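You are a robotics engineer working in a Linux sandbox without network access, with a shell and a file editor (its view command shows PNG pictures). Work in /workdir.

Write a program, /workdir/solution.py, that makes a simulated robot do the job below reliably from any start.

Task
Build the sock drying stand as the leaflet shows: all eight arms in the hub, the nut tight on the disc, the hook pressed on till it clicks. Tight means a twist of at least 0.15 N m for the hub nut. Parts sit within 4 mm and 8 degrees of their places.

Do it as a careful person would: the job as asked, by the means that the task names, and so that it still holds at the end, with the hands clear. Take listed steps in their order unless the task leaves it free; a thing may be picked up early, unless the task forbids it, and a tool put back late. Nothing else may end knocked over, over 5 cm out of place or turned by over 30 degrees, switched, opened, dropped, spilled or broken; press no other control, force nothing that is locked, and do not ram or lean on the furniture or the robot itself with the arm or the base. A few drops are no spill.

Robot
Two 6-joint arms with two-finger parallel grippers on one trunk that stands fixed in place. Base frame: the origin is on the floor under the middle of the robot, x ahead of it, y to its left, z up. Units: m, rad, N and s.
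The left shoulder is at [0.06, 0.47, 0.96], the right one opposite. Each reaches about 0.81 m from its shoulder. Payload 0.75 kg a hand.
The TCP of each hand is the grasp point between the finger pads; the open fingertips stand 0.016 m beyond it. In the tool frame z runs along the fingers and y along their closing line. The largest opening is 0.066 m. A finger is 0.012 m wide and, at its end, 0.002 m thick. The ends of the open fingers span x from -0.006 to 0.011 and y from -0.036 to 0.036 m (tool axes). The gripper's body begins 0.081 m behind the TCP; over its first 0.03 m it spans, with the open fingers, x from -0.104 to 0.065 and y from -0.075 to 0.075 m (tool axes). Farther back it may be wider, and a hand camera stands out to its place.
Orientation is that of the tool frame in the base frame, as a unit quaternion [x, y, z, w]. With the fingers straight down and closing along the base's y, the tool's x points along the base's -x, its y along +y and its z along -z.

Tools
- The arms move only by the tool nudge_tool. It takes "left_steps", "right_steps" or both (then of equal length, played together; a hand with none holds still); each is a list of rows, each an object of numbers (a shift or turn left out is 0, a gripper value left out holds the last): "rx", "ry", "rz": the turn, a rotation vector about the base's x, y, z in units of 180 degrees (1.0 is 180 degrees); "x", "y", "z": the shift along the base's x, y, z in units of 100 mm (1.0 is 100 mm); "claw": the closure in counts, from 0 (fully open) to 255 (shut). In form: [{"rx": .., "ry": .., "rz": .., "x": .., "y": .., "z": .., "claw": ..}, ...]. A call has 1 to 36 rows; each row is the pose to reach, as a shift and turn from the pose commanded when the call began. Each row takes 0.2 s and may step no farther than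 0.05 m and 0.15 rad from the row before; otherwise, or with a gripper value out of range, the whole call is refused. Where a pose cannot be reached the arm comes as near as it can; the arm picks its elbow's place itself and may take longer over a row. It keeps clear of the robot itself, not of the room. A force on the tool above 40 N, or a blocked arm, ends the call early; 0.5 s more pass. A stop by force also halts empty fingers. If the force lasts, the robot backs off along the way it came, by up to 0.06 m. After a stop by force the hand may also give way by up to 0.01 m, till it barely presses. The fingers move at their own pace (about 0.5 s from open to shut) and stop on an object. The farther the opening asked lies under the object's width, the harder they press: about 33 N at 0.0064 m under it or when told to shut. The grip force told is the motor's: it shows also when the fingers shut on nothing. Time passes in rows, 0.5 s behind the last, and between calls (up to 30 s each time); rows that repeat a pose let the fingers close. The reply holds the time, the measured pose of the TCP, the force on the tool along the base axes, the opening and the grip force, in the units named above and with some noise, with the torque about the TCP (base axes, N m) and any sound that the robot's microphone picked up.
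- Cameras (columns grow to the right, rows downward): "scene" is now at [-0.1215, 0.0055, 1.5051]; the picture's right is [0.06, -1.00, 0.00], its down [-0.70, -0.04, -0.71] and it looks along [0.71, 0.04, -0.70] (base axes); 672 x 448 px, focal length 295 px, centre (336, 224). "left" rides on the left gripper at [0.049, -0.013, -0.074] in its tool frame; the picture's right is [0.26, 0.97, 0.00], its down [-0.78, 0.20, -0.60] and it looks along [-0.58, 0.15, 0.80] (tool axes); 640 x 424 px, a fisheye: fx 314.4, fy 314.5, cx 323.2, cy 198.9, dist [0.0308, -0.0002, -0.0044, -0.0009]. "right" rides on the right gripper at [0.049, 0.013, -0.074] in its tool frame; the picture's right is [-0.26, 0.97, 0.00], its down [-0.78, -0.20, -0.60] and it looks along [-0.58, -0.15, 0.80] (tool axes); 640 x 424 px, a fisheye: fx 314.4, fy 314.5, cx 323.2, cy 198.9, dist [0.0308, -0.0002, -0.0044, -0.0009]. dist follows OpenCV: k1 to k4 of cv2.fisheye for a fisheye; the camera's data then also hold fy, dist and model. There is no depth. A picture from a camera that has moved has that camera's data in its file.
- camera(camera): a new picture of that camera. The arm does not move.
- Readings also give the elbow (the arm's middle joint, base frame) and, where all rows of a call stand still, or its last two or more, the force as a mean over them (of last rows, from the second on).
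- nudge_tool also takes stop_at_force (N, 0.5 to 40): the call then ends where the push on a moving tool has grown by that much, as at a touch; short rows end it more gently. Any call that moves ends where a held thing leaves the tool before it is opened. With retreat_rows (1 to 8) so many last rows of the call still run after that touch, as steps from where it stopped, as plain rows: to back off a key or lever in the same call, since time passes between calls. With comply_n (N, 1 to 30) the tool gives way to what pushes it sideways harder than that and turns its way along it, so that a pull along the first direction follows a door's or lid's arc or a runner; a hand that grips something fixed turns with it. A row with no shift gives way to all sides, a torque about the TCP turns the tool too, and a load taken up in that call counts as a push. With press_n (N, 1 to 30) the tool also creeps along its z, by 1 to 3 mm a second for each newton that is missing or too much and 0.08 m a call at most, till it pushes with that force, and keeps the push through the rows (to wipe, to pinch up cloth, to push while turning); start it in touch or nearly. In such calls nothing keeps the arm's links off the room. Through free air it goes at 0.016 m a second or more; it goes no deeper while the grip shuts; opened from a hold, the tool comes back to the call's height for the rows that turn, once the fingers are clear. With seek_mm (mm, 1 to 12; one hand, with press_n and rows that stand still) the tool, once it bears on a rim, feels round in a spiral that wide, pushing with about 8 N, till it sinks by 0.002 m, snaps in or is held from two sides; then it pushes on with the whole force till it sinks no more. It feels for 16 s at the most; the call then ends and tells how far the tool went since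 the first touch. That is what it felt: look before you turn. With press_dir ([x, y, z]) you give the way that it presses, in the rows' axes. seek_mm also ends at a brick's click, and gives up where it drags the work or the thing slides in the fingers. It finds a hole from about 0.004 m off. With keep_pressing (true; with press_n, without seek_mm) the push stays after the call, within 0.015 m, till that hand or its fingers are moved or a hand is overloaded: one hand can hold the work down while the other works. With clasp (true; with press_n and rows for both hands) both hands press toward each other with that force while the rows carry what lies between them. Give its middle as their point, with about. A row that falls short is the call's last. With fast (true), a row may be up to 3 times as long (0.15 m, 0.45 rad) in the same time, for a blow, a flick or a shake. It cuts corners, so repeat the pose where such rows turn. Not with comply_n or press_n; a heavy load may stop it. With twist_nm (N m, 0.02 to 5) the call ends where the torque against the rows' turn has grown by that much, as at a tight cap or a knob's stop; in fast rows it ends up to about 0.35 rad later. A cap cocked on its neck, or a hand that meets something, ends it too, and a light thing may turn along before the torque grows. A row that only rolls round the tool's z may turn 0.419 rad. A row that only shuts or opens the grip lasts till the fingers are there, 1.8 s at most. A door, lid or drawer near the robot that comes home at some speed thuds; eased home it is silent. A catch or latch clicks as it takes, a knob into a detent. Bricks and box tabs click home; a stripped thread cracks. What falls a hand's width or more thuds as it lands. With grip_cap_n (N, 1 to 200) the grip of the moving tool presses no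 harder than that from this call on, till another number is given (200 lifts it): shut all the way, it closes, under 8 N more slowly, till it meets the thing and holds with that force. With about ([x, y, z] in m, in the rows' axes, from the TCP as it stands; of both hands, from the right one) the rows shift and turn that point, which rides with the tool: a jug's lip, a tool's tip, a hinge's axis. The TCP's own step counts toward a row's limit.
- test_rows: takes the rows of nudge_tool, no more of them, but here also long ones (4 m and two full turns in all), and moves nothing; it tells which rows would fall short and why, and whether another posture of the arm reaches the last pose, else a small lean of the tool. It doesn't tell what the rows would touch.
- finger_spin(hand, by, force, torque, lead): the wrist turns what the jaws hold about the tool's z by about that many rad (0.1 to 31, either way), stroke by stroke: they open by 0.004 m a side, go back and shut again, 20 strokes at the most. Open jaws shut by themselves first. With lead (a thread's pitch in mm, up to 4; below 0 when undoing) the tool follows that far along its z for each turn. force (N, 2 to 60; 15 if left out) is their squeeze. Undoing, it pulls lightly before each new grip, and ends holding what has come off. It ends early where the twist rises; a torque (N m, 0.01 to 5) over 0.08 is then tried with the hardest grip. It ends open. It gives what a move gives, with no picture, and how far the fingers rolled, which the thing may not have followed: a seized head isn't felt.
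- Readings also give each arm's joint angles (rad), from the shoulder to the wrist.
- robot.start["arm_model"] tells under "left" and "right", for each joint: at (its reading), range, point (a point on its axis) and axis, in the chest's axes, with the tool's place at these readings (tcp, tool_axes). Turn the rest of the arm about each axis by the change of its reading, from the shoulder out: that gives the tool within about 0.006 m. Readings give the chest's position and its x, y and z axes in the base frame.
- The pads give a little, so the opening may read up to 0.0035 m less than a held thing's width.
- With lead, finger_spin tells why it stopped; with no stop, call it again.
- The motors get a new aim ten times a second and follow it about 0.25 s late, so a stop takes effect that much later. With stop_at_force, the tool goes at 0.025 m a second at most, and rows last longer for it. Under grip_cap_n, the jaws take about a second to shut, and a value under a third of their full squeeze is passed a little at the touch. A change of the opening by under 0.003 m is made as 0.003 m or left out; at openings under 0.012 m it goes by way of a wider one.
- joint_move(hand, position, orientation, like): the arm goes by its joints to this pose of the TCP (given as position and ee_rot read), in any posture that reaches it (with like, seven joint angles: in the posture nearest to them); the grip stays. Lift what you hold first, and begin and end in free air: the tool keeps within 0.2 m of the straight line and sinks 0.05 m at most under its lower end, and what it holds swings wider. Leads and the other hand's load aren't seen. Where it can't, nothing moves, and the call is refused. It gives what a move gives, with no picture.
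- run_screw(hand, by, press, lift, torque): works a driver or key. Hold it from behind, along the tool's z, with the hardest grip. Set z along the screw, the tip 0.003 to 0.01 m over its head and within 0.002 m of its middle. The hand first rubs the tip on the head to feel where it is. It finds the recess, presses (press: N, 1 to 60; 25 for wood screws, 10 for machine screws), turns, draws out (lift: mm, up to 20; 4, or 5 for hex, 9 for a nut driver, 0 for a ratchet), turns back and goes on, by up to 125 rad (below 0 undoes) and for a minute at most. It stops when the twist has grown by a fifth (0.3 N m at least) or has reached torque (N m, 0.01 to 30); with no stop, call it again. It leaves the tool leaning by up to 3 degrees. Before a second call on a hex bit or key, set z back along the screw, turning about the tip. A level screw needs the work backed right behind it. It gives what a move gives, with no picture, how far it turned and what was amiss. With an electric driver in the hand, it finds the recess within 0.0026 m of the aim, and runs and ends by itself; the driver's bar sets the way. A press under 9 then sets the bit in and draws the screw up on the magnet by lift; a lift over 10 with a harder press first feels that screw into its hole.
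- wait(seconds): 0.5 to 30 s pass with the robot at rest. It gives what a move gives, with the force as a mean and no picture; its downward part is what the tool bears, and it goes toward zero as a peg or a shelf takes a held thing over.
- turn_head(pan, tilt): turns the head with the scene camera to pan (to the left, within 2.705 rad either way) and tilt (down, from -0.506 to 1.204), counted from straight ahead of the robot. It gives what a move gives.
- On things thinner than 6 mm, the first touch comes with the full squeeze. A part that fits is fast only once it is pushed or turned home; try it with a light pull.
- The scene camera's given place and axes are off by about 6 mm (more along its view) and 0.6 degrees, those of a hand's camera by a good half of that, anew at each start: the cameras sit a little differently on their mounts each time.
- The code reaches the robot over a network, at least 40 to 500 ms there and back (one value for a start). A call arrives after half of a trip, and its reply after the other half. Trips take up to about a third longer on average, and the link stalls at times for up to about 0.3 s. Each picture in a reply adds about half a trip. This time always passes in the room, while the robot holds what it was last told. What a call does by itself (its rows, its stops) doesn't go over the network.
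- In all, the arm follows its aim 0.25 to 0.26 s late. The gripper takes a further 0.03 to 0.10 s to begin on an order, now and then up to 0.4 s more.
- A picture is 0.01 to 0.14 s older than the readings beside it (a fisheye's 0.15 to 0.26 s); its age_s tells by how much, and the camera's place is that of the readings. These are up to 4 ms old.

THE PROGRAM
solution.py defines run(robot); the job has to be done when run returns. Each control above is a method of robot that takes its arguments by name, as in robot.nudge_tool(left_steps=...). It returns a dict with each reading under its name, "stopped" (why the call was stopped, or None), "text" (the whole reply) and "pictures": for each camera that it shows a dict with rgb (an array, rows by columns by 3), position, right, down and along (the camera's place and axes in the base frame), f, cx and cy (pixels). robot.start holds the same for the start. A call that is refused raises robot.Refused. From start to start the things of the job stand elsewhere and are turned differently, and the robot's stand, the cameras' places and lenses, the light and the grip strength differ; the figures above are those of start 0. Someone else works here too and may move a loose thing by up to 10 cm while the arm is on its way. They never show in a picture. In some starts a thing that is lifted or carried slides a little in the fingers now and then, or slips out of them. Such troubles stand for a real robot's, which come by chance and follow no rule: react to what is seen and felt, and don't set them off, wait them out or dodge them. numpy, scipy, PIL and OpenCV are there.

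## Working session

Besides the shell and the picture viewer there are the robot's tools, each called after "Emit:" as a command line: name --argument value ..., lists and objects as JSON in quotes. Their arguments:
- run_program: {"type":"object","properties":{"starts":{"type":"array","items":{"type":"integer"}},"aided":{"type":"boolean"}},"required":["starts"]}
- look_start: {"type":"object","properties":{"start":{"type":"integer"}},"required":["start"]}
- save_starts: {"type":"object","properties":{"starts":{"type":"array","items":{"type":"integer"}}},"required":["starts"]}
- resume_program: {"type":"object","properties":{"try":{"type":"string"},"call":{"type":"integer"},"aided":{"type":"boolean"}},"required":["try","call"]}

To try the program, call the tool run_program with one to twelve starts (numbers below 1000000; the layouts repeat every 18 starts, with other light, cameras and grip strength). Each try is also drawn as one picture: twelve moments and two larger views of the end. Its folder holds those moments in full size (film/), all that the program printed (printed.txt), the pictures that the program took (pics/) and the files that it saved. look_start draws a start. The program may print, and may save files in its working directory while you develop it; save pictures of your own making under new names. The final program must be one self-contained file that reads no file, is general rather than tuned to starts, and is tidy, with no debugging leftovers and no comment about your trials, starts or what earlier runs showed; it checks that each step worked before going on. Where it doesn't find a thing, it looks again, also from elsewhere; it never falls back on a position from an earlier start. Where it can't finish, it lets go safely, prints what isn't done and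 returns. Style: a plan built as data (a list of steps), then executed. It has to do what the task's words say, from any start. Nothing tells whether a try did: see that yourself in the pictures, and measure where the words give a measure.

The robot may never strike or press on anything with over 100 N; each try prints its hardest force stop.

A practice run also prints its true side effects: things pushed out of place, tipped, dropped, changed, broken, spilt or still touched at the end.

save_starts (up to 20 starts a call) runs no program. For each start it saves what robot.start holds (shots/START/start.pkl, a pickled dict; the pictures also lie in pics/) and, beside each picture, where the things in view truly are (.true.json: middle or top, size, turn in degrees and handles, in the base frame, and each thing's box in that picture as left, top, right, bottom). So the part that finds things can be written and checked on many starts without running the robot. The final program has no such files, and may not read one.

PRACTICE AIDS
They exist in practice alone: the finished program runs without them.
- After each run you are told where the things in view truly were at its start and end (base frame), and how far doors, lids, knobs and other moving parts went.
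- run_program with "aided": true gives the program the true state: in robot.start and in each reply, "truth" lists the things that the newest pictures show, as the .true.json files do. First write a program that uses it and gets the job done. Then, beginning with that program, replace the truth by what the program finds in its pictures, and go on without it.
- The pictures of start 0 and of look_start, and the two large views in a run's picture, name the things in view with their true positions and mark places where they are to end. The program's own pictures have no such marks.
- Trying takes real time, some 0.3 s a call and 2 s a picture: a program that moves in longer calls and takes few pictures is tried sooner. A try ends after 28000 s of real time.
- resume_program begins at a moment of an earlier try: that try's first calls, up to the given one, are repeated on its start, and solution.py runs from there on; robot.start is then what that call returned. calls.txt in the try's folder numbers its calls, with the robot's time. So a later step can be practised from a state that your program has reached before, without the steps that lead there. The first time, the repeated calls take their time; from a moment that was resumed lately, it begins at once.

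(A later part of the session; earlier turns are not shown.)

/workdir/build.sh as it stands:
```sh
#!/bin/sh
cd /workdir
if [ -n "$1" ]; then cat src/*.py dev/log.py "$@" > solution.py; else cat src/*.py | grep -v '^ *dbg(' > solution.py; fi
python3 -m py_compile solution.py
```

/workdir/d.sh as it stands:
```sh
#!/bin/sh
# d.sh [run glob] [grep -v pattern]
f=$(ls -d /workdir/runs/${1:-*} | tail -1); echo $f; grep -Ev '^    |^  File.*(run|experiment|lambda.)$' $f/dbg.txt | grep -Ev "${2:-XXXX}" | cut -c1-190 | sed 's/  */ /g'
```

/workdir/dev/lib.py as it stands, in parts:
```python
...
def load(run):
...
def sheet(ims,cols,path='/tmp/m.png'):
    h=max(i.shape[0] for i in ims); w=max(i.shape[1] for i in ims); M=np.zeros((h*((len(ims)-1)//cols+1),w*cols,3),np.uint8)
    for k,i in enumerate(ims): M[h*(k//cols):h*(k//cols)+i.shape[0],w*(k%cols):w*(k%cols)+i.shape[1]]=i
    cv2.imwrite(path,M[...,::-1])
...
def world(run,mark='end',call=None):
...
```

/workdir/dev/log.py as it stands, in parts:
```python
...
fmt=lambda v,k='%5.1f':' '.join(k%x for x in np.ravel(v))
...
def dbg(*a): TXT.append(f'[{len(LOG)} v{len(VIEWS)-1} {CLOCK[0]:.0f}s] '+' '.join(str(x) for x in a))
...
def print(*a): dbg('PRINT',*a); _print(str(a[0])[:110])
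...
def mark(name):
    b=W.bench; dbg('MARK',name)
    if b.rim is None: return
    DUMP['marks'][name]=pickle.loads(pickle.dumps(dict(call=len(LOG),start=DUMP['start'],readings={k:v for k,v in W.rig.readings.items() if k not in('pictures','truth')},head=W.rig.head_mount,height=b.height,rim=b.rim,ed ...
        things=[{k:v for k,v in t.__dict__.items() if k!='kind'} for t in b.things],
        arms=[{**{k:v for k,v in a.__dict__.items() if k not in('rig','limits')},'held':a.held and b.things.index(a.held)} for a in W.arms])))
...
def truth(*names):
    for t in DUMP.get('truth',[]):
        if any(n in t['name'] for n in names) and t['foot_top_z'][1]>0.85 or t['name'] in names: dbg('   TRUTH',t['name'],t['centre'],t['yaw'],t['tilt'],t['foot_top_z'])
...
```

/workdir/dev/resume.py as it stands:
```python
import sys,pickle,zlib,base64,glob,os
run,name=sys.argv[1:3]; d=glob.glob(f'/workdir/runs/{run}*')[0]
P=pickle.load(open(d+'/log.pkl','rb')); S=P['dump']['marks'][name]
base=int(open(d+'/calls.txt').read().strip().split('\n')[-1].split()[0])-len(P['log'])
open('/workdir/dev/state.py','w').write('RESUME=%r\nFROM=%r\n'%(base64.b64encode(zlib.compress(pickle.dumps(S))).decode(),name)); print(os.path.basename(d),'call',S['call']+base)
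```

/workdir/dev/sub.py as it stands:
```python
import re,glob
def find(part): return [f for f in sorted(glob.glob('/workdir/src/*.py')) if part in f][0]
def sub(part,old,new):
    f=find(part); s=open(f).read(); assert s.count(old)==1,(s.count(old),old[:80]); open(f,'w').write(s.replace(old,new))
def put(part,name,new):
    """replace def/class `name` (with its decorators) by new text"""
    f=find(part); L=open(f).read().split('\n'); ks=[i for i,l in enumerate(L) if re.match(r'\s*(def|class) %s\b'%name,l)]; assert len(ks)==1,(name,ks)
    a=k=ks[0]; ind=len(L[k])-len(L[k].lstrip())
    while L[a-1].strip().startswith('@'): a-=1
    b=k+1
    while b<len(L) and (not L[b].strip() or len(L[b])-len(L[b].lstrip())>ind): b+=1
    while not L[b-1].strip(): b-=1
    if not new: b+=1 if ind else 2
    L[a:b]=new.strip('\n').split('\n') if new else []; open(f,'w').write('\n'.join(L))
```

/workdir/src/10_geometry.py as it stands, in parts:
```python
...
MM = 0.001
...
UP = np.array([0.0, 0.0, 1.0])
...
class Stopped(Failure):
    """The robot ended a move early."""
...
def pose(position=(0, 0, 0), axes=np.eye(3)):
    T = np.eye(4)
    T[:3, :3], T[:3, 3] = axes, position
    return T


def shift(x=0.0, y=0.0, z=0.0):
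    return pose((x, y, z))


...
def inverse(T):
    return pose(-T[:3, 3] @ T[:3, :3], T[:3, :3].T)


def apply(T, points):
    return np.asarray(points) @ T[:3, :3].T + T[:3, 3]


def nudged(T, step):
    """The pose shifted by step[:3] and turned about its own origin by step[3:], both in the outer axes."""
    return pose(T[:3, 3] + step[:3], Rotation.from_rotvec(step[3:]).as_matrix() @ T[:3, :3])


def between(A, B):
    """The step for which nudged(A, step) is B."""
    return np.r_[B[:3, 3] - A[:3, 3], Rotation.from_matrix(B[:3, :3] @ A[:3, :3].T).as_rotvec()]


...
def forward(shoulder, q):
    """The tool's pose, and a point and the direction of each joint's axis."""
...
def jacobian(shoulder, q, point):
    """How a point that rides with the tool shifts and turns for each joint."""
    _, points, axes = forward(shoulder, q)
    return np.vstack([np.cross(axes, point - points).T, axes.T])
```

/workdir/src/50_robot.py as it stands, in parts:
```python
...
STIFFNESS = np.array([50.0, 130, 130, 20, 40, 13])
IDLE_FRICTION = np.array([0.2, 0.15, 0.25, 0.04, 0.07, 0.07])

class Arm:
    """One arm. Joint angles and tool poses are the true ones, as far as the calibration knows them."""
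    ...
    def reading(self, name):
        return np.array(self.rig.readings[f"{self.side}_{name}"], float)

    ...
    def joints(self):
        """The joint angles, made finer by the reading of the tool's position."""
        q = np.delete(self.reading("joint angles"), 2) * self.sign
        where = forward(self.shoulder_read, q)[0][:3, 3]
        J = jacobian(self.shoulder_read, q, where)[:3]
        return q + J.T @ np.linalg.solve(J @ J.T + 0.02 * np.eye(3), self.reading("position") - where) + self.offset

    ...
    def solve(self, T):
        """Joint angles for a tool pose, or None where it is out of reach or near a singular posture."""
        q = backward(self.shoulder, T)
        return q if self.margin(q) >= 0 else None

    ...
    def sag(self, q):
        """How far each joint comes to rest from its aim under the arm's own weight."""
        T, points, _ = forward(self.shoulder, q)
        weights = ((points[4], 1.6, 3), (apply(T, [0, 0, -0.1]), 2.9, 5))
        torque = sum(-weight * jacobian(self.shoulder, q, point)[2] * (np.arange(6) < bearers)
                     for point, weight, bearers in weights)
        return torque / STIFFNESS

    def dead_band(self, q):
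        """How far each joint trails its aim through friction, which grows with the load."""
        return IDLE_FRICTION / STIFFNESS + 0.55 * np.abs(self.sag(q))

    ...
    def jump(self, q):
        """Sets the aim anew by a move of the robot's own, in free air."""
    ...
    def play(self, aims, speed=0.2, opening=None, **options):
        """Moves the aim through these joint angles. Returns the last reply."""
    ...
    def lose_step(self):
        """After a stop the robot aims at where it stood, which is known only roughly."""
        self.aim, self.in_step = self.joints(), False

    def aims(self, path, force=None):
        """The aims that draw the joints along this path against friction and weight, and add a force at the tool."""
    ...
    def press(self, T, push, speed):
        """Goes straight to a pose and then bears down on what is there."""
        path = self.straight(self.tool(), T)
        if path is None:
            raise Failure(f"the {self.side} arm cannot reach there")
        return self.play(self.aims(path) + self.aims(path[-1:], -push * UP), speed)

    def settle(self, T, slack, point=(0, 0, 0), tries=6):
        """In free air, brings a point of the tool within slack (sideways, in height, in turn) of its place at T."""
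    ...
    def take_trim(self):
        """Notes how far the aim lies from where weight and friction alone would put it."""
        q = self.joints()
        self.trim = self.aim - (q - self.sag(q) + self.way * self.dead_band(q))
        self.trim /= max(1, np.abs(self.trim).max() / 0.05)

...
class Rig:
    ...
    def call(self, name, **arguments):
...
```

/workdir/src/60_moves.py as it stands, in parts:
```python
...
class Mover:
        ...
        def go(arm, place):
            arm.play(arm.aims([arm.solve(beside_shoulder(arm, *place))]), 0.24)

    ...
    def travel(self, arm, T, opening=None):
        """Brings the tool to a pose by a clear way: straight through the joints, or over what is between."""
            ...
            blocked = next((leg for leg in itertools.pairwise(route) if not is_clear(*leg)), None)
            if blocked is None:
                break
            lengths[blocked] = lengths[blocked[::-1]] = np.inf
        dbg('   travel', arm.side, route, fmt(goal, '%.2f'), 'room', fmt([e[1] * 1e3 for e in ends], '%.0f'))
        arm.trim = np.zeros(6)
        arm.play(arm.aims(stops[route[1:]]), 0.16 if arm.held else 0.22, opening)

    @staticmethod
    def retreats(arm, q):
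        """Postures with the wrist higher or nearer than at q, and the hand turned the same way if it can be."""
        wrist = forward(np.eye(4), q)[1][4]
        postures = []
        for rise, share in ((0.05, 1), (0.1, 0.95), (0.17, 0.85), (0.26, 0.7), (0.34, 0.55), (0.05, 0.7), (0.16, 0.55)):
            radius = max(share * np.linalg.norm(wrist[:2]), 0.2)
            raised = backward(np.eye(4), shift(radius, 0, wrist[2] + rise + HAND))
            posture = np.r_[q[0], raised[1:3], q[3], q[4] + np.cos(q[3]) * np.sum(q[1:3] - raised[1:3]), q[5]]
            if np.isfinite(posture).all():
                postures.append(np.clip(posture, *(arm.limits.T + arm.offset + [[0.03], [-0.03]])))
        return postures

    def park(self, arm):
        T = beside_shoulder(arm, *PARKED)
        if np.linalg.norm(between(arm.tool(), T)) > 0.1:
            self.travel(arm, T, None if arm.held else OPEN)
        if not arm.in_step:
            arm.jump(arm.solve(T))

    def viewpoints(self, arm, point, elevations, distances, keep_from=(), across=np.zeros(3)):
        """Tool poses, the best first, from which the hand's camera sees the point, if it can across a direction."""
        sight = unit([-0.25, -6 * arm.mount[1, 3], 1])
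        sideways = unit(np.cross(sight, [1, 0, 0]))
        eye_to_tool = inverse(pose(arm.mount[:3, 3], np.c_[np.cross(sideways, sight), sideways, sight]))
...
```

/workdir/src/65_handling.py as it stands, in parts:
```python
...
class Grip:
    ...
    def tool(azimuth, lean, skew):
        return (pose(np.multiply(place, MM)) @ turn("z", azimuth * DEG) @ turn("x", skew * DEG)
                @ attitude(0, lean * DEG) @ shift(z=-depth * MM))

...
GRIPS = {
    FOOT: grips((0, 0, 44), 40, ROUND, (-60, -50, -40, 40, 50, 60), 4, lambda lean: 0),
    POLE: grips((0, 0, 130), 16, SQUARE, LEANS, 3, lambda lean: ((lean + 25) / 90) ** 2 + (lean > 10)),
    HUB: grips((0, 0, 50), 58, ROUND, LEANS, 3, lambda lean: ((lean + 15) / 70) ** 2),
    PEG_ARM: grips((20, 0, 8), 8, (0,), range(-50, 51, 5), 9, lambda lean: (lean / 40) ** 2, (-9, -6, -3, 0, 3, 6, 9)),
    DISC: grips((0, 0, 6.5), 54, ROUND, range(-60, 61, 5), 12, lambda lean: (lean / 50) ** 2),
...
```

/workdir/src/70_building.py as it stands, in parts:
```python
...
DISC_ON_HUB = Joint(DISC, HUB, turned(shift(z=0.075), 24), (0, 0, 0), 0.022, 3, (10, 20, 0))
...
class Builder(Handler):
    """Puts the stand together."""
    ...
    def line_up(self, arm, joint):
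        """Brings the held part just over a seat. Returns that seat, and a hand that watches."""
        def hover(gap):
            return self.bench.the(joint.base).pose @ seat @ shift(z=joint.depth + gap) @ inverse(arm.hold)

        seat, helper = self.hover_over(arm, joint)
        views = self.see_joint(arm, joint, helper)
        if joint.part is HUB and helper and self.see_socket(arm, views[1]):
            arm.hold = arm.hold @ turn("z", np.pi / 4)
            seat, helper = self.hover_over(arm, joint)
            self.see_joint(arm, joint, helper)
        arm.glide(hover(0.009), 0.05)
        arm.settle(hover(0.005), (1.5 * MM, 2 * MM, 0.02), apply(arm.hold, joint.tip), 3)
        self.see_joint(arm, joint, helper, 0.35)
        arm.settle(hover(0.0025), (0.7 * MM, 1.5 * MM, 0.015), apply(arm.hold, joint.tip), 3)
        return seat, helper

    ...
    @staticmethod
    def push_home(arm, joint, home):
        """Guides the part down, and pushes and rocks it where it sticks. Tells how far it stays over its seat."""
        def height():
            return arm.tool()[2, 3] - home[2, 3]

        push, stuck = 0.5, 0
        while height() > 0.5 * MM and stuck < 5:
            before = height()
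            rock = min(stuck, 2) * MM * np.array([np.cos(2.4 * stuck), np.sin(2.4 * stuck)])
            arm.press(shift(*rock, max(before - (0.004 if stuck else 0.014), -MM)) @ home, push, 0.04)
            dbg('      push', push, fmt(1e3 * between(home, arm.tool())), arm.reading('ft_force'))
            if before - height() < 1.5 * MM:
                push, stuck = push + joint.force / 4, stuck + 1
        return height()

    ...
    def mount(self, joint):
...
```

```bash
cd /workdir && ./d.sh '*' 'travel|settled|fetch'
```

```text
/workdir/runs/018_start6
[0 v-1 0s] grasp arm left lean 20 x up 0.34 cost 0.2
[3 v0 241s] refit arm m 0.65 s 60 -0.1 -0.1 0.8 2.7 -10.5 6.8 
[11 v0 249s] shut 0.0068 33.7 -0.8 2.2 -0.5 12.4 0.8 3.6
[16 v2 263s] refit arm m 0.50 s 132 -0.7 -0.3 0.5 -26.7 17.0 -3.0 
[16 v2 263s] refit hub m 0.62 s 288 -0.0 0.5 1.2 -0.5 5.2 2.9 
[21 v4 267s] refit arm m 0.46 s 120 -0.2 0.1 -0.2 1.4 3.4 0.8 
[21 v4 267s] refit hub m 0.62 s 286 -0.2 0.1 -0.1 -0.3 0.0 -0.1 
[22 v4 269s] feel 2.3 -0.7 0.6 -7.8 -8.9 4.4 [ 10.9 -11. 4.2]
[23 v4 270s] feel 1.3 0.6 0.6 1.8 1.0 23.5 [ 8.3 -9.1 3.6]
[24 v4 271s] feel -1.5 1.3 -0.6 -5.1 -3.7 -28.2 [ 5.6 -5.6 0.8]
[25 v4 272s] feel -1.5 -0.2 -0.2 -1.1 15.8 30.5 [ 1.3 -1.1 -0.8]
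[26 v4 273s] feel 1.3 0.5 -1.2 -8.3 -17.2 -29.9 [ 4. -5. 1.3]
[27 v4 274s] feel 0.1 0.6 -8.9 10.7 1.1 38.3 [ 11.1 -11.7 0.8]
[28 v4 276s] push 0.5 0.8 -0.8 -0.1 -11.6 3.3 5.9 [-2.2 1.6 4.4]
[32 v6 278s] refit hub m 0.59 s 242 0.7 0.7 -1.2 -12.0 1.8 3.4 
[32 v6 278s] refit arm m 0.56 s 170 0.2 3.3 -1.2 -50.4 50.4 -2.3 
[32 v6 278s] seated 0.8 0.1 0.4 22.4 68.6 0.3
[32 v6 278s] MARK arm0
[32 v6 278s] grasp arm left lean 30 x up -0.50 cost 0.6
[35 v7 290s] refit arm m 0.52 s 53 -0.2 1.7 0.4 -2.5 6.2 5.6 
[41 v7 297s] shut 0.0068 33.0 -0.2 -0.5 -1.4 2.4 17.1 1.3
[46 v9 310s] wider m 0.50 s 176 0.2 -1.4 -0.8 -8.0 -1.3 -11.5
[46 v9 310s] refit arm m 0.50 s 176 0.2 -1.4 -0.8 -8.0 -1.3 -11.5 
[46 v9 310s] refit hub m 0.58 s 203 0.6 0.2 0.7 -1.5 5.3 0.5 
[51 v11 313s] refit arm m 0.47 s 162 0.0 -0.3 0.3 10.6 -0.9 -2.7 
[51 v11 313s] refit hub m 0.54 s 201 0.1 -0.0 -0.4 0.4 0.0 0.2 
[54 v11 317s] feel -1.7 0.9 -2.5 2.8 10.2 2.4 [-7.5 9. -1.4]
[55 v11 318s] feel -1.4 1.0 -5.0 12.1 5.8 9.0 [-4. 3.6 0.3]
[56 v11 320s] push 0.5 -0.7 -0.2 1.8 -2.0 8.7 4.1 [ 0.9 -2.3 3.5]
[57 v11 321s] push 0.5 -0.5 -0.5 0.8 -1.4 3.0 3.1 [ 5.2 -7. 7.5]
[58 v11 322s] push 2.0 -1.8 0.6 0.7 -1.1 -1.2 2.7 [ 0.1 -2.9 1.6]
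[59 v11 324s] push 3.5 0.8 -1.6 0.7 5.4 -3.1 -1.9 [-5.4 5.4 5.7]
[60 v11 326s] push 5.0 -1.0 0.1 0.7 -1.5 1.2 -3.2 [ 4.5 -7.5 6.9]
[61 v11 328s] push 6.5 -2.7 -0.2 -0.2 11.8 -16.7 0.2 [ 1.4 -2.5 7.8]
[65 v13 331s] refit hub m 0.59 s 242 -0.8 -0.9 -0.8 13.4 -5.5 -3.9 
[65 v13 331s] refit arm m 0.58 s 214 0.2 -2.9 -0.2 48.9 -37.2 -2.1 
[65 v13 331s] seated 1.6 -0.3 0.9 20.6 64.4 1.9
[65 v13 331s] MARK arm1
[65 v13 331s] grasp arm left lean 10 x up 0.17 cost 0.2
[68 v14 340s] refit arm m 0.74 s 72 -0.0 0.6 0.3 2.0 -13.9 4.8 
[73 v14 346s] shut 0.007 33.2 -0.1 -0.1 -0.1 -2.6 3.2 -2.1
[78 v16 359s] refit arm m 0.52 s 78 0.4 -0.9 -0.3 1.0 5.3 -4.9 
[78 v16 359s] refit hub m 0.62 s 206 -0.1 -0.7 1.3 -2.1 -1.2 -1.5 
[81 v18 360s] refit arm m 0.51 s 71 0.2 -0.2 0.0 -3.2 -7.9 -0.6 
[81 v18 360s] refit hub m 0.60 s 197 0.3 -0.1 -0.4 -0.1 -0.0 -0.4 
[85 v18 365s] feel 1.1 -2.0 1.2 -10.7 -3.0 -1.9 [-6.7 10.6 -2.7]
[86 v18 366s] feel 0.0 1.5 -0.9 1.4 5.1 21.8 [-5.9 10.1 -2.6]
[87 v18 368s] feel -0.3 1.0 -2.0 11.8 3.7 -23.0 [-4.1 8.5 -2.5]
[88 v18 368s] feel 1.2 -2.4 -1.5 -14.0 4.8 25.1 [-1.2 3.5 0.7]
[89 v18 370s] feel 0.8 1.8 -1.9 14.6 -0.0 -25.5 [-1.8 2.6 0. ]
[90 v18 370s] feel -1.0 -0.1 -2.2 -5.8 15.4 30.9 [-4. 7.7 -1.4]
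[91 v18 372s] feel 0.5 -0.4 -2.2 7.9 0.8 -38.2 [-2.2 2.7 1.1]
[92 v18 373s] feel 0.0 1.3 -3.2 -0.8 12.4 44.2 [ 1. -2.7 1.1]
[93 v18 374s] push 0.5 0.7 -1.3 1.9 -5.1 -7.8 3.8 [ 2. -3. 2.8]
[94 v18 375s] push 0.5 1.0 -1.3 0.9 -6.5 -5.5 1.6 [ 2. -4.1 6.7]
[95 v18 376s] push 2.0 -0.5 0.1 0.9 -8.2 -2.0 1.9 [ 2.5 -4.6 1.4]
[96 v18 378s] push 3.5 1.1 -1.9 1.0 3.0 -4.1 0.1 [-7.8 13.7 4.3]
[97 v18 380s] push 5.0 0.2 0.1 1.0 -9.2 -1.4 -2.9 [ 2.4 -6.2 6. ]
[98 v18 382s] push 6.5 -0.2 -0.4 0.9 -0.5 -5.3 3.3 [-4.1 10.1 9.9]
[102 v20 384s] refit hub m 0.63 s 190 -0.9 0.3 -0.5 -3.6 -8.0 1.8 
[102 v20 384s] refit arm m 0.59 s 91 -2.7 0.6 -1.9 -57.2 -20.2 -1.3 
[102 v20 384s] seated 1.2 0.8 -0.3 39.4 41.0 0.3
[102 v20 384s] MARK arm2
[102 v20 384s] grasp arm left lean 25 x up -0.42 cost 0.4
[105 v21 395s] refit arm m 0.50 s 54 -1.2 2.4 0.3 4.9 -9.1 17.4 
[111 v21 402s] shut 0.0068 33.1 -0.6 -0.3 0.0 6.7 6.7 -9.6
[116 v23 413s] wider m 0.49 s 129 1.4 0.2 -0.3 2.9 -19.3 -21.9
[116 v23 413s] refit arm m 0.49 s 129 1.4 0.2 -0.3 2.9 -19.3 -21.9 
[116 v23 413s] refit hub m 0.53 s 148 -0.4 1.1 -0.1 -1.6 -5.7 7.9 
[122 v25 417s] refit arm m 0.48 s 124 0.2 0.0 -0.1 0.0 -0.6 -3.3 
[122 v25 417s] refit hub m 0.50 s 151 0.6 0.1 0.3 -0.7 -0.6 3.3 
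[126 v25 423s] feel 1.2 -4.5 2.4 -15.7 -7.7 -5.7 [-2.8 5.1 1.1]
[127 v25 424s] feel 0.3 1.9 0.2 6.1 2.6 27.8 [-4.5 6.8 -2. ]
[128 v25 425s] feel -0.1 0.3 -2.3 15.2 8.6 -22.4 [-9.1 12.9 -3.4]
[129 v25 426s] feel 1.3 0.0 -3.4 0.5 10.6 32.4 [-6. 11.7 -2.8]
[130 v25 427s] push 0.5 1.9 -1.8 6.9 -14.0 -10.5 1.1 [ 6.2 -10.6 4.5]
[131 v25 428s] push 0.5 0.8 -2.1 1.7 -8.0 -4.2 -0.8 [0. 1.7 2.4]
[132 v25 429s] push 0.5 0.8 -2.0 1.4 -7.6 -6.8 -4.3 [ 8.6 -13.3 1.3]
[133 v25 431s] push 2.0 -0.2 -0.8 0.1 -6.9 -2.0 4.5 [ 6.6 -12. 2.6]
[137 v27 433s] refit hub m 0.53 s 153 0.9 -0.5 -1.3 2.9 9.0 -6.4 
[137 v27 433s] refit arm m 0.49 s 192 3.4 -0.7 -0.6 43.9 64.8 -24.4 
[137 v27 433s] seated 2.0 0.0 0.9 5.2 63.5 -13.3
[137 v27 433s] MARK arm3
[137 v27 433s] grasp arm left lean 10 x up 0.17 cost 0.1
[140 v28 442s] refit arm m 0.70 s 49 -1.4 1.0 0.1 -0.8 -6.9 4.6 
[147 v28 449s] shut 0.007 32.8 -1.4 1.1 0.5 -1.5 8.0 -3.3
[152 v30 465s] refit arm m 0.50 s 123 -0.4 -1.0 0.1 1.5 10.5 -0.6 
[152 v30 465s] refit hub m 0.58 s 162 -0.6 -0.7 1.7 -2.1 3.3 -4.4 
[156 v32 467s] refit arm m 0.49 s 117 -0.0 -0.2 -0.0 1.1 0.6 1.7 
[156 v32 467s] refit hub m 0.57 s 156 -0.2 -0.2 0.1 0.2 0.1 -3.1 
[160 v32 472s] feel -0.9 -0.2 -5.7 2.2 8.1 3.7 [-0.9 2.9 0.9]
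[161 v32 473s] push 0.5 0.6 -1.2 0.5 -8.6 -1.7 1.5 [-0.9 0.5 7.2]
[165 v34 476s] refit hub m 0.57 s 152 -0.6 1.2 -0.6 -6.2 0.9 4.0 
[165 v34 476s] refit arm m 0.53 s 123 -1.3 3.4 -0.9 -58.8 -34.3 9.6 
[165 v34 476s] seated 0.5 -0.2 0.5 -17.7 69.4 6.5
[165 v34 476s] MARK arm4
[165 v34 476s] grasp arm left lean 25 x up -0.42 cost 0.4
[168 v35 489s] refit arm m 0.57 s 51 -3.0 2.3 -0.4 7.3 -31.2 23.7 
[173 v35 495s] shut 0.0068 33.2 0.1 -1.1 0.3 -8.8 4.0 -2.8
[174 v35 498s] TEXT ['stopped in row 9 (left hand): the held thing left the tool; the commanded pose is now the measured one']
[174 v35 498s] PRINT stopped in row 9 (left hand): the held thing left the tool; the commanded pose is now the measured one
[178 v37 509s] Traceback (most recent call last):
 File "solution.py", line 1786, in mount
 File "solution.py", line 1494, in take
 File "solution.py", line 964, in glide
 File "solution.py", line 1829, in _played
 File "solution.py", line 935, in play
<run_path>.Stopped: stopped in row 9 (left hand): the held thing left the tool; the commanded pose is now the measured one

During handling of the above exception, another exception occurred:

Traceback (most recent call last):
 File "solution.py", line 1787, in mount
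 File "solution.py", line 1725, in line_up
 File "solution.py", line 1685, in see_joint
 File "solution.py", line 1503, in see_hold
<run_path>.Failure: the arm is not to be seen in the fingers

[178 v37 509s] MARK end
[178 v37 509s] cpu 9.690537398 wall 278.33452582359314
```

```bash
cd /workdir && cat > /tmp/a.py <<'E'
exec(open('/workdir/dev/lib.py').read())
L,V,D=load('018*')
sheet([V[k].rgb for k in (33,34,35,36)],2)
for k in (171,172,173): r=L[k]['r']; print(r['clock'],r['left_position'],r['left_ft_force'],r['left_gripper_width'],r['left_grip_force'],len(L[k]['kw']['left_steps']))
print(L[173]['r']['text'][:300])
for t in V[36].truth or []: print(t['name'],t['centre'],t['yaw'],t['tilt'],t['foot_top_z'])
E
python3 /tmp/a.py
```

```text
493.8 [0.6136, 0.2608, 0.8091] [-13.6, 3.3, 1.5] 0.0187 0.1 2
494.8 [0.6139, 0.2605, 0.8091] [-13.4, 3.1, 1.7] 0.0068 33.2 1
497.7 [0.6128, 0.2616, 0.8681] [-4.0, 0.8, 0.0] 0.0 25.7 10
clock: 497.7
left_position: [0.6128, 0.2616, 0.8681]
left_ee_rot: [0.658, 0.735, -0.083, 0.143]
left_ft_force: [-4.0, 0.8, 0.0]
left_wrist_torque: [-0.07, -0.03, 0.02]
left_gripper_width: 0.0
left_grip_force: 25.7
left_joint angles: [0.269, 0.817, 0.0, 0.974, 0.298, 1.18, -1.283]
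left_elbow: [0.3099
sock stand foot [0.379, -0.01, 0.768] -118.0 0 [0.738, 0.799]
square pole [0.379, -0.009, 0.829] -28.0 1 [0.754, 0.904]
sock stand hub [0.379, -0.008, 0.914] -118.0 1 [0.865, 0.963]
peg arm [0.414, 0.184, 0.782] -80.0 0 [0.75, 0.814]
peg arm [0.417, 0.063, 0.907] 62.0 3 [0.872, 0.942]
peg arm [0.308, 0.03, 0.907] 152.0 3 [0.871, 0.942]
peg arm [0.356, 0.069, 0.906] 107.0 3 [0.871, 0.942]
peg arm [0.341, -0.08, 0.909] -118.0 2 [0.875, 0.942]
peg arm [0.45, -0.046, 0.909] -28.0 2 [0.875, 0.942]
peg arm [0.624, 0.23, 0.788] -80.0 11 [0.744, 0.832]
peg arm [0.662, 0.228, 0.782] -80.0 0 [0.75, 0.814]
locking disc [0.467, -0.353, 0.751] 155.0 0 [0.746, 0.756]
hub nut [0.369, -0.394, 0.752] -21.0 0 [0.738, 0.767]
sock stand hook [0.539, -0.337, 0.752] 107.0 98 [0.738, 0.766]
arm board [0.539, 0.202, 0.769] -80.0 0 [0.738, 0.8]
```

View /workdir/runs/018_start6/film.png

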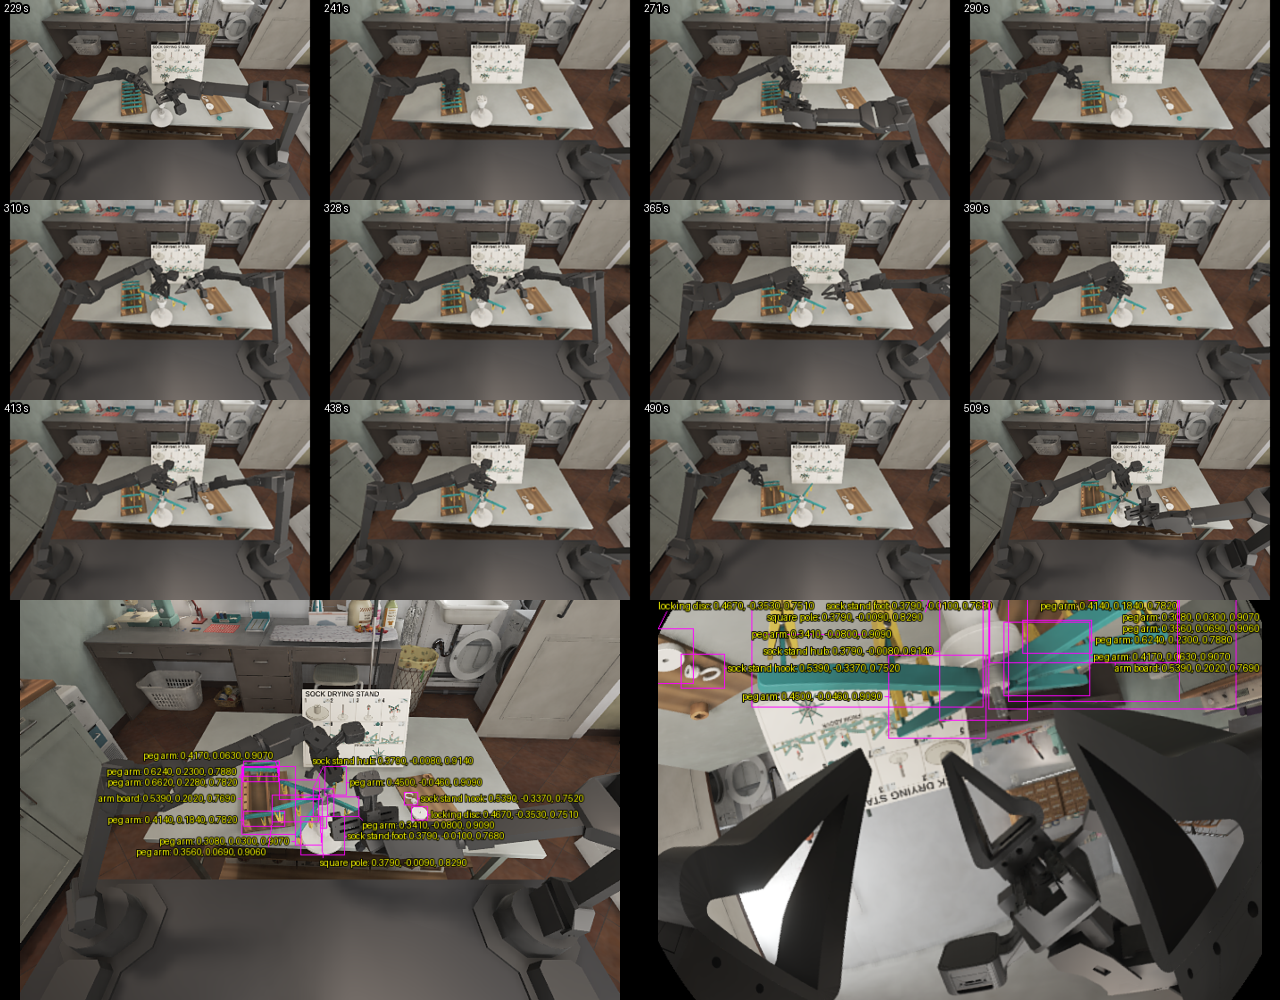

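```bash
cd /workdir
cat > dev/e10.py <<'E'
def experiment(robot):
    w=Builder(robot); arm=w.arms[0]; w.park(w.arms[1]); rng=np.random.default_rng(1)
    q0=np.array([-0.82,0.60,0.85,-0.31,1.54,-1.0]); w.travel(arm,arm.tool(q0))
    e6=np.eye(6)[5]
    for tag in ('plain','roll2','roll6','jump'):
        R=[]; t0=CLOCK[0]
        for k in range(16):
            q=arm.joints(); s=rng.choice([-1,1],6); tgt=q+s*rng.uniform(0.002,0.006,6)*([0,0,0,1,1,1] if k<8 else 1)
            a=arm.aims([tgt])[0]
            if tag=='plain': arm.play([a])
            if tag=='roll2': arm.play([a-0.05*e6*s[5],a])
            if tag=='roll6': arm.play([a-0.025*e6*s[5]*(-1)**i for i in range(5)]+[a])
            if tag=='jump':
                arm.jump(a+arm.sag(tgt))
            R.append(np.r_[(arm.joints()-tgt)*1e3,between(arm.tool(tgt)@shift(z=0.035),arm.tool()@shift(z=0.035))[:3]*1e3,arm.way])
        R=np.array(R); dbg('EXP',tag,'%.1f s'%((CLOCK[0]-t0)/16),'sd',fmt(R[:8,3:9].std(0)),'| all',fmt(R[8:,:9].std(0)),'| way',fmt([np.polyfit(R[8 if j<3 else 0:,9+j],R[8 if j<3 else 0:,j],1)[0] for j in range(6)]),'| mean',fmt(R[8:,:6].mean(0)))
E
./build.sh dev/state.py dev/e10.py
```

```text
(no output)
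```

Emit:
resume_program --try "015_start6" --call 162

```text
start 6: the program ran to its end; ended at 319 s after 66 calls; force stops 0; side effects: none; picture: runs/019_start6/film.png
truly, at the start (base frame, m): sock stand foot middle [0.571, -0.045, 0.768], turned -135.0 degrees; square pole middle [0.638, -0.423, 0.821], turned -77.0 degrees; sock stand hub middle [0.615, -0.351, 0.794], turned -104.0 degrees; peg arm middle [0.417, 0.183, 0.782], turned -80.0 degrees; peg arm middle [0.452, 0.189, 0.782], turned -80.0 degrees; peg arm middle [0.488, 0.195, 0.782], turned -80.0 degrees; peg arm middle [0.523, 0.202, 0.782], turned -80.0 degrees; peg arm middle [0.559, 0.208, 0.782], turned -80.0 degrees; peg arm middle [0.594, 0.214, 0.782], turned -80.0 degrees; peg arm middle [0.63, 0.22, 0.782], turned -80.0 degrees; peg arm middle [0.665, 0.227, 0.782], turned -80.0 degrees; locking disc middle [0.468, -0.353, 0.751], turned 155.0 degrees; hub nut middle [0.369, -0.394, 0.752], turned -21.0 degrees; sock stand hook middle [0.54, -0.337, 0.752], turned 108.0 degrees
truly, at the end (base frame, m): sock stand foot middle [0.379, -0.01, 0.768], turned -118.0 degrees; square pole middle [0.379, -0.01, 0.829], turned -28.0 degrees; sock stand hub middle [0.379, -0.01, 0.914], turned -118.0 degrees; peg arm middle [0.417, 0.183, 0.782], turned -80.0 degrees; peg arm middle [0.452, 0.189, 0.782], turned -80.0 degrees; peg arm middle [0.488, 0.195, 0.782], turned -80.0 degrees; peg arm middle [0.523, 0.202, 0.782], turned -80.0 degrees; peg arm middle [0.559, 0.208, 0.782], turned -80.0 degrees; peg arm middle [0.594, 0.214, 0.782], turned -80.0 degrees; locking disc middle [0.467, -0.353, 0.751], turned 155.0 degrees; hub nut middle [0.369, -0.394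, 0.752], turned -21.0 degrees; sock stand hook middle [0.539, -0.337, 0.752], turned 107.0 degrees; arm board middle [0.542, 0.201, 0.769], turned -80.0 degrees; sock stand leaflet middle [0.817, -0.14, 0.87], turned -90.0 degrees
```

```bash
cd /workdir && ./d.sh '*' 'travel|settled|fetch' | uniq -f3 | tail
```

```text
/workdir/runs/019_start6
[18 v-1 257s] EXP plain 1.1 s sd 4.5 6.0 3.8 0.6 1.1 0.4 | all 1.5 2.6 10.2 4.8 4.6 1.9 2.0 1.5 2.2 | way 1.0 -1.5 7.8 4.3 2.5 0.5 | mean 4.2 -1.5 
[34 v-1 276s] EXP roll2 1.2 s sd 5.5 1.6 2.4 0.7 1.0 1.1 | all 1.9 1.4 5.8 5.2 3.8 4.4 1.7 1.0 2.0 | way 1.8 -0.7 5.6 5.9 1.8 -1.6 | mean 6.6 2.3 
[50 v-1 306s] EXP roll6 1.8 s sd 7.2 4.2 2.9 1.0 1.0 1.1 | all 1.6 2.1 3.4 4.3 2.2 2.2 1.1 1.0 1.1 | way 1.3 1.1 3.5 7.2 1.7 -0.5 | mean 5.2 5.8 
[66 v-1 319s] EXP jump 0.8 s sd 5.2 3.1 1.9 0.5 0.7 0.8 | all 1.4 1.7 2.0 5.7 2.0 4.1 0.6 0.7 1.4 | way -0.7 -1.3 -1.0 4.7 0.2 1.0 | mean 0.0 3.3 
[66 v-1 319s] MARK end
[66 v-1 319s] cpu 0.656385745 wall 51.0595760345459
```

```bash
cd /workdir && cat > /tmp/a.py <<'E'
exec(open('/workdir/dev/lib.py').read())
L,V,D=load('019*'); w=world('019'); arm=w.arms[0]; q0=None
for k in range(49,66):
    c=L[k]; w.rig.readings=c['r']; q=arm.joints()
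    if q0 is None: q0=q
    a=c['aim'] if 'aim' in c else np.delete(c['kw']['like'],2)*arm.sign+arm.offset
    print(k,'aim',fmt((a+arm.sag(q)-q0)*1e3,'%4.0f'),'| q',fmt((q-q0)*1e3,'%4.0f'),'| lag',fmt((a+arm.sag(q)-q)*1e3,'%4.1f'))
print(fmt(arm.dead_band(q)*1e3),fmt(arm.sag(q)*1e3)); print(L[60]['r']['text'][:200])
E
python3 /tmp/a.py
```

```text
49 aim   -2    1  -10   19    5   -5 | q    0    0    0    0    0    0 | lag -2.1  1.4 -10.3 18.9  5.2 -4.9
50 aim    4   11   -7    9   -6    8 | q   -0    2   -0    2   -2    5 | lag  4.0  9.0 -7.1  7.3 -3.6  2.9
51 aim    4   13   -7   14    5   -3 | q    0    5   -2   11    7    0 | lag  3.8  7.8 -5.1  3.7 -1.6 -3.3
52 aim    4   16   -9   22   -1   -7 | q    3   11   -6   11    7    0 | lag  1.8  5.0 -3.6 10.9 -8.1 -7.4
53 aim    7   21  -13   23   -1  -10 | q    3   12   -6   20   -2   -5 | lag  4.0  9.6 -6.9  2.7  0.6 -5.4
54 aim    7   23  -13   32    6    6 | q    3   14   -7   21    0    2 | lag  3.7  8.5 -6.6 11.1  6.0  4.0
55 aim    7   25  -14   12    6   -9 | q    3   16   -7    7    3    2 | lag  3.8  8.7 -7.0  5.2  3.2 -10.5
56 aim    7   27  -14   -2    9   -8 | q    3   17   -7   -5    5   -2 | lag  4.3  9.9 -6.8  2.6  4.4 -6.5
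57 aim    7   28  -14    4   10  -12 | q    3   21   -9   -5   10   -5 | lag  3.4  7.0 -4.8  9.3  0.0 -7.4
58 aim   -6    7    0  -16   16  -15 | q   -1   21   -7  -17   17  -16 | lag -4.2 -14.0  7.6  1.7 -1.2  0.7
59 aim  -11    5    3   -7   11   -5 | q   -8   21   -6  -10   14  -14 | lag -2.8 -16.0  9.1  3.5 -3.7  8.9
60 aim  -16    6  -17  -21    7   -5 | q  -10   21   -6  -28    7   -2 | lag -6.0 -15.7 -11.6  7.3 -0.4 -3.3
61 aim   -3   38  -19  -15    3  -13 | q   -8   29  -12  -19    3   -7 | lag  5.5  8.9 -6.7  3.6 -0.8 -5.7
62 aim    1   45   -0   -7   -3    1 | q   -3   36   -9  -14   -2   -2 | lag  3.6  9.0  8.6  7.4 -1.2  3.3
63 aim    4   20    1   -3    4    6 | q    0   37   -6  -10    1    3 | lag  3.4 -16.8  7.2  6.9  2.5  3.2
64 aim   -6   23  -19  -21   -4   -6 | q   -0   37  -13  -19    1   -2 | lag -5.9 -13.5 -5.2 -1.7 -4.9 -4.5
65 aim    8   53   -3  -30   -7  -10 | q    1   43  -13  -29   -6   -5 | lag  6.3 10.0 10.1 -0.4 -1.3 -5.3
  4.0  10.9   7.1   6.8   2.6   5.4  -0.0  17.8   9.4   8.7  -1.5   0.0
clock: 314.5
left_position: [0.399, 0.0218, 0.861]
left_ee_rot: [-0.286, 0.87, -0.326, -0.234]
left_ft_force: [0.5, 1.0, -3.7]
left_wrist_torque: [0.07, 0.06, -0.02]
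left_gripper_width: 0.066
left_gri
```

```bash
cd /workdir
cat > /tmp/ed.py <<'E'
exec(open('/workdir/dev/sub.py').read())
sub('50_','IDLE_FRICTION = np.array([0.2, 0.15, 0.25, 0.04, 0.07, 0.07])','IDLE_FRICTION = np.array([0.21, 0.2, 0.25, 0.045, 0.07, 0.06])\nLOAD_FRICTION = np.array([0, 0.57, 0.55, 0, 0.1, 0])')
sub('50_','return IDLE_FRICTION / STIFFNESS + 0.55 * np.abs(self.sag(q))','return IDLE_FRICTION / STIFFNESS + LOAD_FRICTION * np.abs(self.sag(q))')
put('50_','jump','''
    def hop(self, aim):
        """Sets the aim by the joints, which is more exact than rows are."""
        T = forward(self.shoulder_read, aim - self.offset)[0]
        reply = self.rig.call("joint_move", hand=self.side, position=T[:3, 3].tolist(),
                              orientation=Rotation.from_matrix(T[:3, :3]).as_quat().tolist(),
                              like=np.insert((aim - self.offset) * self.sign, 2, 0).tolist())
        self.aim, self.in_step = aim, True
        if reply["stopped"]:
            self.lose_step()
            raise Stopped(reply["stopped"])

    def jump(self, q):
        self.hop(q - self.sag(q))
''')
put('50_','correct','''
    def correct(self, T, slack, point):
        """One small move toward T: the one with the least expected miss, as a joint that turns back lands less surely."""
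        q, scale, options = self.joints(), 1 / np.repeat(slack, [2, 1, 3]), []
        here = self.tool(q) @ pose(point)
        miss, J = scale * between(here, T @ pose(point)), scale[:, None] * jacobian(self.shoulder, q, here[:3, 3])
        for used in itertools.product((0, 1), repeat=3):
            free = J * (used + (1, 1, 1))
            move = np.linalg.solve(free.T @ free + 10 * np.eye(6), free.T @ miss)
            scatter = np.where(move * self.way < 0, 0.3 * self.dead_band(q), 0.0007) * (move != 0)
            options.append((np.sum((J @ move - miss) ** 2) + np.sum((J * scatter) ** 2), move))
        self.take_trim()
        self.hop(*self.aims([q + min(options, key=lambda option: option[0])[1]]))
''')
put('70_','feel_in','''
    @staticmethod
    def feel_in(arm, joint, home):
        """Lowers the part and, while it stands on the rim, slides it about under a light push. Tells whether it sank."""
        tip = pose(apply(arm.hold, joint.tip))
        rim = pose((home @ tip)[:3, 3] + joint.depth * UP, arm.tool()[:3, :3])
        for k in range(12):
            aside = 0.6 * MM * np.sqrt(k) * np.array([np.cos(2.4 * k), np.sin(2.4 * k)])
            q = arm.solve(nudged(rim, np.r_[aside, -4.5 * MM, 0, 0, 0.016 * np.sqrt(k) * (-1) ** k]) @ inverse(tip))
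            if q is not None:
                arm.hop(*arm.aims([q], -min(0.4 * k, 1.2) * UP))
            dbg('      feel', fmt(1e3 * between(rim, arm.tool() @ tip)), arm.reading('ft_force'))
            if (arm.tool() @ tip)[2, 3] < rim[2, 3] - 3.3 * MM:
                return True
        return False
''')
put('70_','push_home','''
    @staticmethod
    def push_home(arm, joint, home):
        """Guides the part down, and pushes and rocks it where it sticks. Tells how far it stays over its seat."""
        def height():
            return arm.tool()[2, 3] - home[2, 3]

        push, stuck = 0.5, 0
        while height() > (2 * MM if stuck else 0.5 * MM) and stuck < 5:
            before = height()
            rock = min(stuck, 2) * MM * np.array([np.cos(2.4 * stuck), np.sin(2.4 * stuck)])
            arm.press(shift(*rock, max(before - (0.004 if stuck else 0.015), -MM)) @ home, push, 0.04)
            dbg('      push', push, fmt(1e3 * between(home, arm.tool())), arm.reading('ft_force'))
            if before - height() < 1.5 * MM:
                push, stuck = push + joint.force / 4, stuck + 1
        return height()
''')
sub('70_','arm.settle(hover(0.0025), (0.7 * MM, 1.5 * MM, 0.015), apply(arm.hold, joint.tip), 3)','arm.settle(hover(0.002), (0.5 * MM, 1.2 * MM, 0.015), apply(arm.hold, joint.tip), 4)')
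E
python3 /tmp/ed.py
cat > dev/e11.py <<'E'
def experiment(robot):
    w=Builder(robot); w.mount(DISC_ON_HUB); truth('disc','hub'); mark('disc')
E
python3 dev/resume.py 018 arm4; ./build.sh dev/state.py dev/e11.py
```

```text
018_start6 call 327
```

Emit:
resume_program --try "018_start6" --call 327 --aided true

```text
start 6: the program ran to its end; ended at 519 s after 30 calls; force stops 0; side effects: none; picture: runs/020_start6/film.png
truly, at the start (base frame, m): sock stand foot middle [0.571, -0.045, 0.768], turned -135.0 degrees; square pole middle [0.638, -0.423, 0.821], turned -77.0 degrees; sock stand hub middle [0.615, -0.351, 0.794], turned -104.0 degrees; peg arm middle [0.417, 0.183, 0.782], turned -80.0 degrees; peg arm middle [0.452, 0.189, 0.782], turned -80.0 degrees; peg arm middle [0.488, 0.195, 0.782], turned -80.0 degrees; peg arm middle [0.523, 0.202, 0.782], turned -80.0 degrees; peg arm middle [0.559, 0.208, 0.782], turned -80.0 degrees; peg arm middle [0.594, 0.214, 0.782], turned -80.0 degrees; peg arm middle [0.63, 0.22, 0.782], turned -80.0 degrees; peg arm middle [0.665, 0.227, 0.782], turned -80.0 degrees; locking disc middle [0.468, -0.353, 0.751], turned 155.0 degrees; hub nut middle [0.369, -0.394, 0.752], turned -21.0 degrees; sock stand hook middle [0.54, -0.337, 0.752], turned 108.0 degrees
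truly, at the end (base frame, m): sock stand foot middle [0.379, -0.01, 0.768], turned -118.0 degrees; square pole middle [0.379, -0.01, 0.829], turned -28.0 degrees; sock stand hub middle [0.379, -0.01, 0.914], turned -118.0 degrees; peg arm middle [0.414, 0.184, 0.782], turned -80.0 degrees; peg arm middle [0.417, 0.061, 0.907], turned 62.0 degrees; peg arm middle [0.308, 0.028, 0.907], turned 152.0 degrees; peg arm middle [0.356, 0.067, 0.907], turned 107.0 degrees; peg arm middle [0.341, -0.081, 0.908], turned -118.0 degrees; peg arm middle [0.451, -0.048, 0.908], turned -28.0 degrees; peg arm middle [0.627, 0.222, 0.782], turned -80.0 degrees; peg arm middle [0.662, 0.228, 0.782], turned -80.0 degrees; locking disc middle [0.379, -0.01, 0.947], turned 19.0 degrees; hub nut middle [0.369, -0.394, 0.752], turned -21.0 degrees; sock stand hook middle [0.539, -0.337, 0.752], turned 107.0 degrees; arm board middle [0.539, 0.202, 0.769], turned -80.0 degrees
```

```bash
cd /workdir && ./d.sh '*' 'XXX'
```

```text
/workdir/runs/020_start6
[0 v-1 0s] fetch disc (0.4761076473882352, 1, 83, [0, 11])
[0 v-1 0s] grasp disc right lean 20 x up 0.34 cost 0.2
[0 v-1 0s] travel left [0, 1] 0.51 -0.38 1.83 0.01 1.70 -0.02 room 28 30
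[1 v-1 482s] travel right [0, 2, 10, 1] 0.36 0.68 1.45 -0.16 1.30 -0.35 room 30 26
[3 v0 487s] refit disc m 0.87 s 85 -0.1 0.4 0.1 -0.0 0.5 0.0 
[4 v0 488s] settled 0 0.5 1.4 0.4 2.6 3.5 4.0 | trim 1 3 -7 3 6 -6
[7 v0 492s] settled 1 0.4 -0.1 -0.6 -0.0 -15.6 0.7 | trim 3 -6 5 -1 -10 2
[8 v0 493s] shut 0.0515 33.0 0.1 0.3 -0.0 0.7 13.2 -2.3
[9 v0 495s] travel right [0, 10, 1] 0.87 0.52 1.06 0.24 1.30 2.38 room 17 19
[10 v0 500s] travel left [0, 1] -0.53 0.50 1.45 -1.23 1.27 1.82 room 30 30
[13 v2 506s] refit disc m 0.60 s 100 0.1 -0.4 -0.5 10.9 -9.7 -0.2 
[13 v2 506s] refit hub m 0.40 s 31 1.1 -0.2 -0.3 -1.6 -0.8 1.4 
[17 v2 510s] settled 2 0.6 0.0 -0.4 10.8 -4.9 -3.2 | trim -2 -5 6 -2 6 4
[19 v4 510s] refit disc m 0.57 s 95 0.1 -0.1 -0.0 7.5 -1.2 -0.1 
[19 v4 510s] refit hub m 0.42 s 31 -0.2 0.0 -0.0 -0.2 -0.1 0.0 
[23 v4 514s] settled 3 -0.7 0.4 0.3 11.0 -6.1 -4.4 | trim -1 -8 12 -1 2 -3
[24 v4 515s] feel -1.1 -1.9 -8.3 -7.8 6.2 1.2 [3.3 3. 2.3]
[25 v4 516s] push 0.5 -0.9 -1.2 0.8 2.4 -4.0 3.8 [6.7 8.2 4. ]
[26 v4 517s] push 0.5 -1.1 -1.3 0.8 1.3 -3.0 4.3 [-5.8 -8.2 0.3]
[30 v6 519s] refit hub m 0.38 s 29 0.6 -2.2 0.1 -0.1 1.5 4.5 
[30 v6 519s] refit disc m 0.68 s 113 0.9 -0.7 0.7 -0.5 2.3 -1.5 
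[30 v6 519s] seated 0.5 -0.7 1.4 0.9 2.2 -1.8
[30 v6 519s] TRUTH sock stand hub [0.379, -0.01, 0.914] -118.0 0 [0.865, 0.963]
[30 v6 519s] TRUTH locking disc [0.379, -0.01, 0.947] 19.0 0 [0.942, 0.952]
[30 v6 519s] MARK disc
[30 v6 519s] MARK end
[30 v6 519s] cpu 2.332645681 wall 48.81489038467407
```

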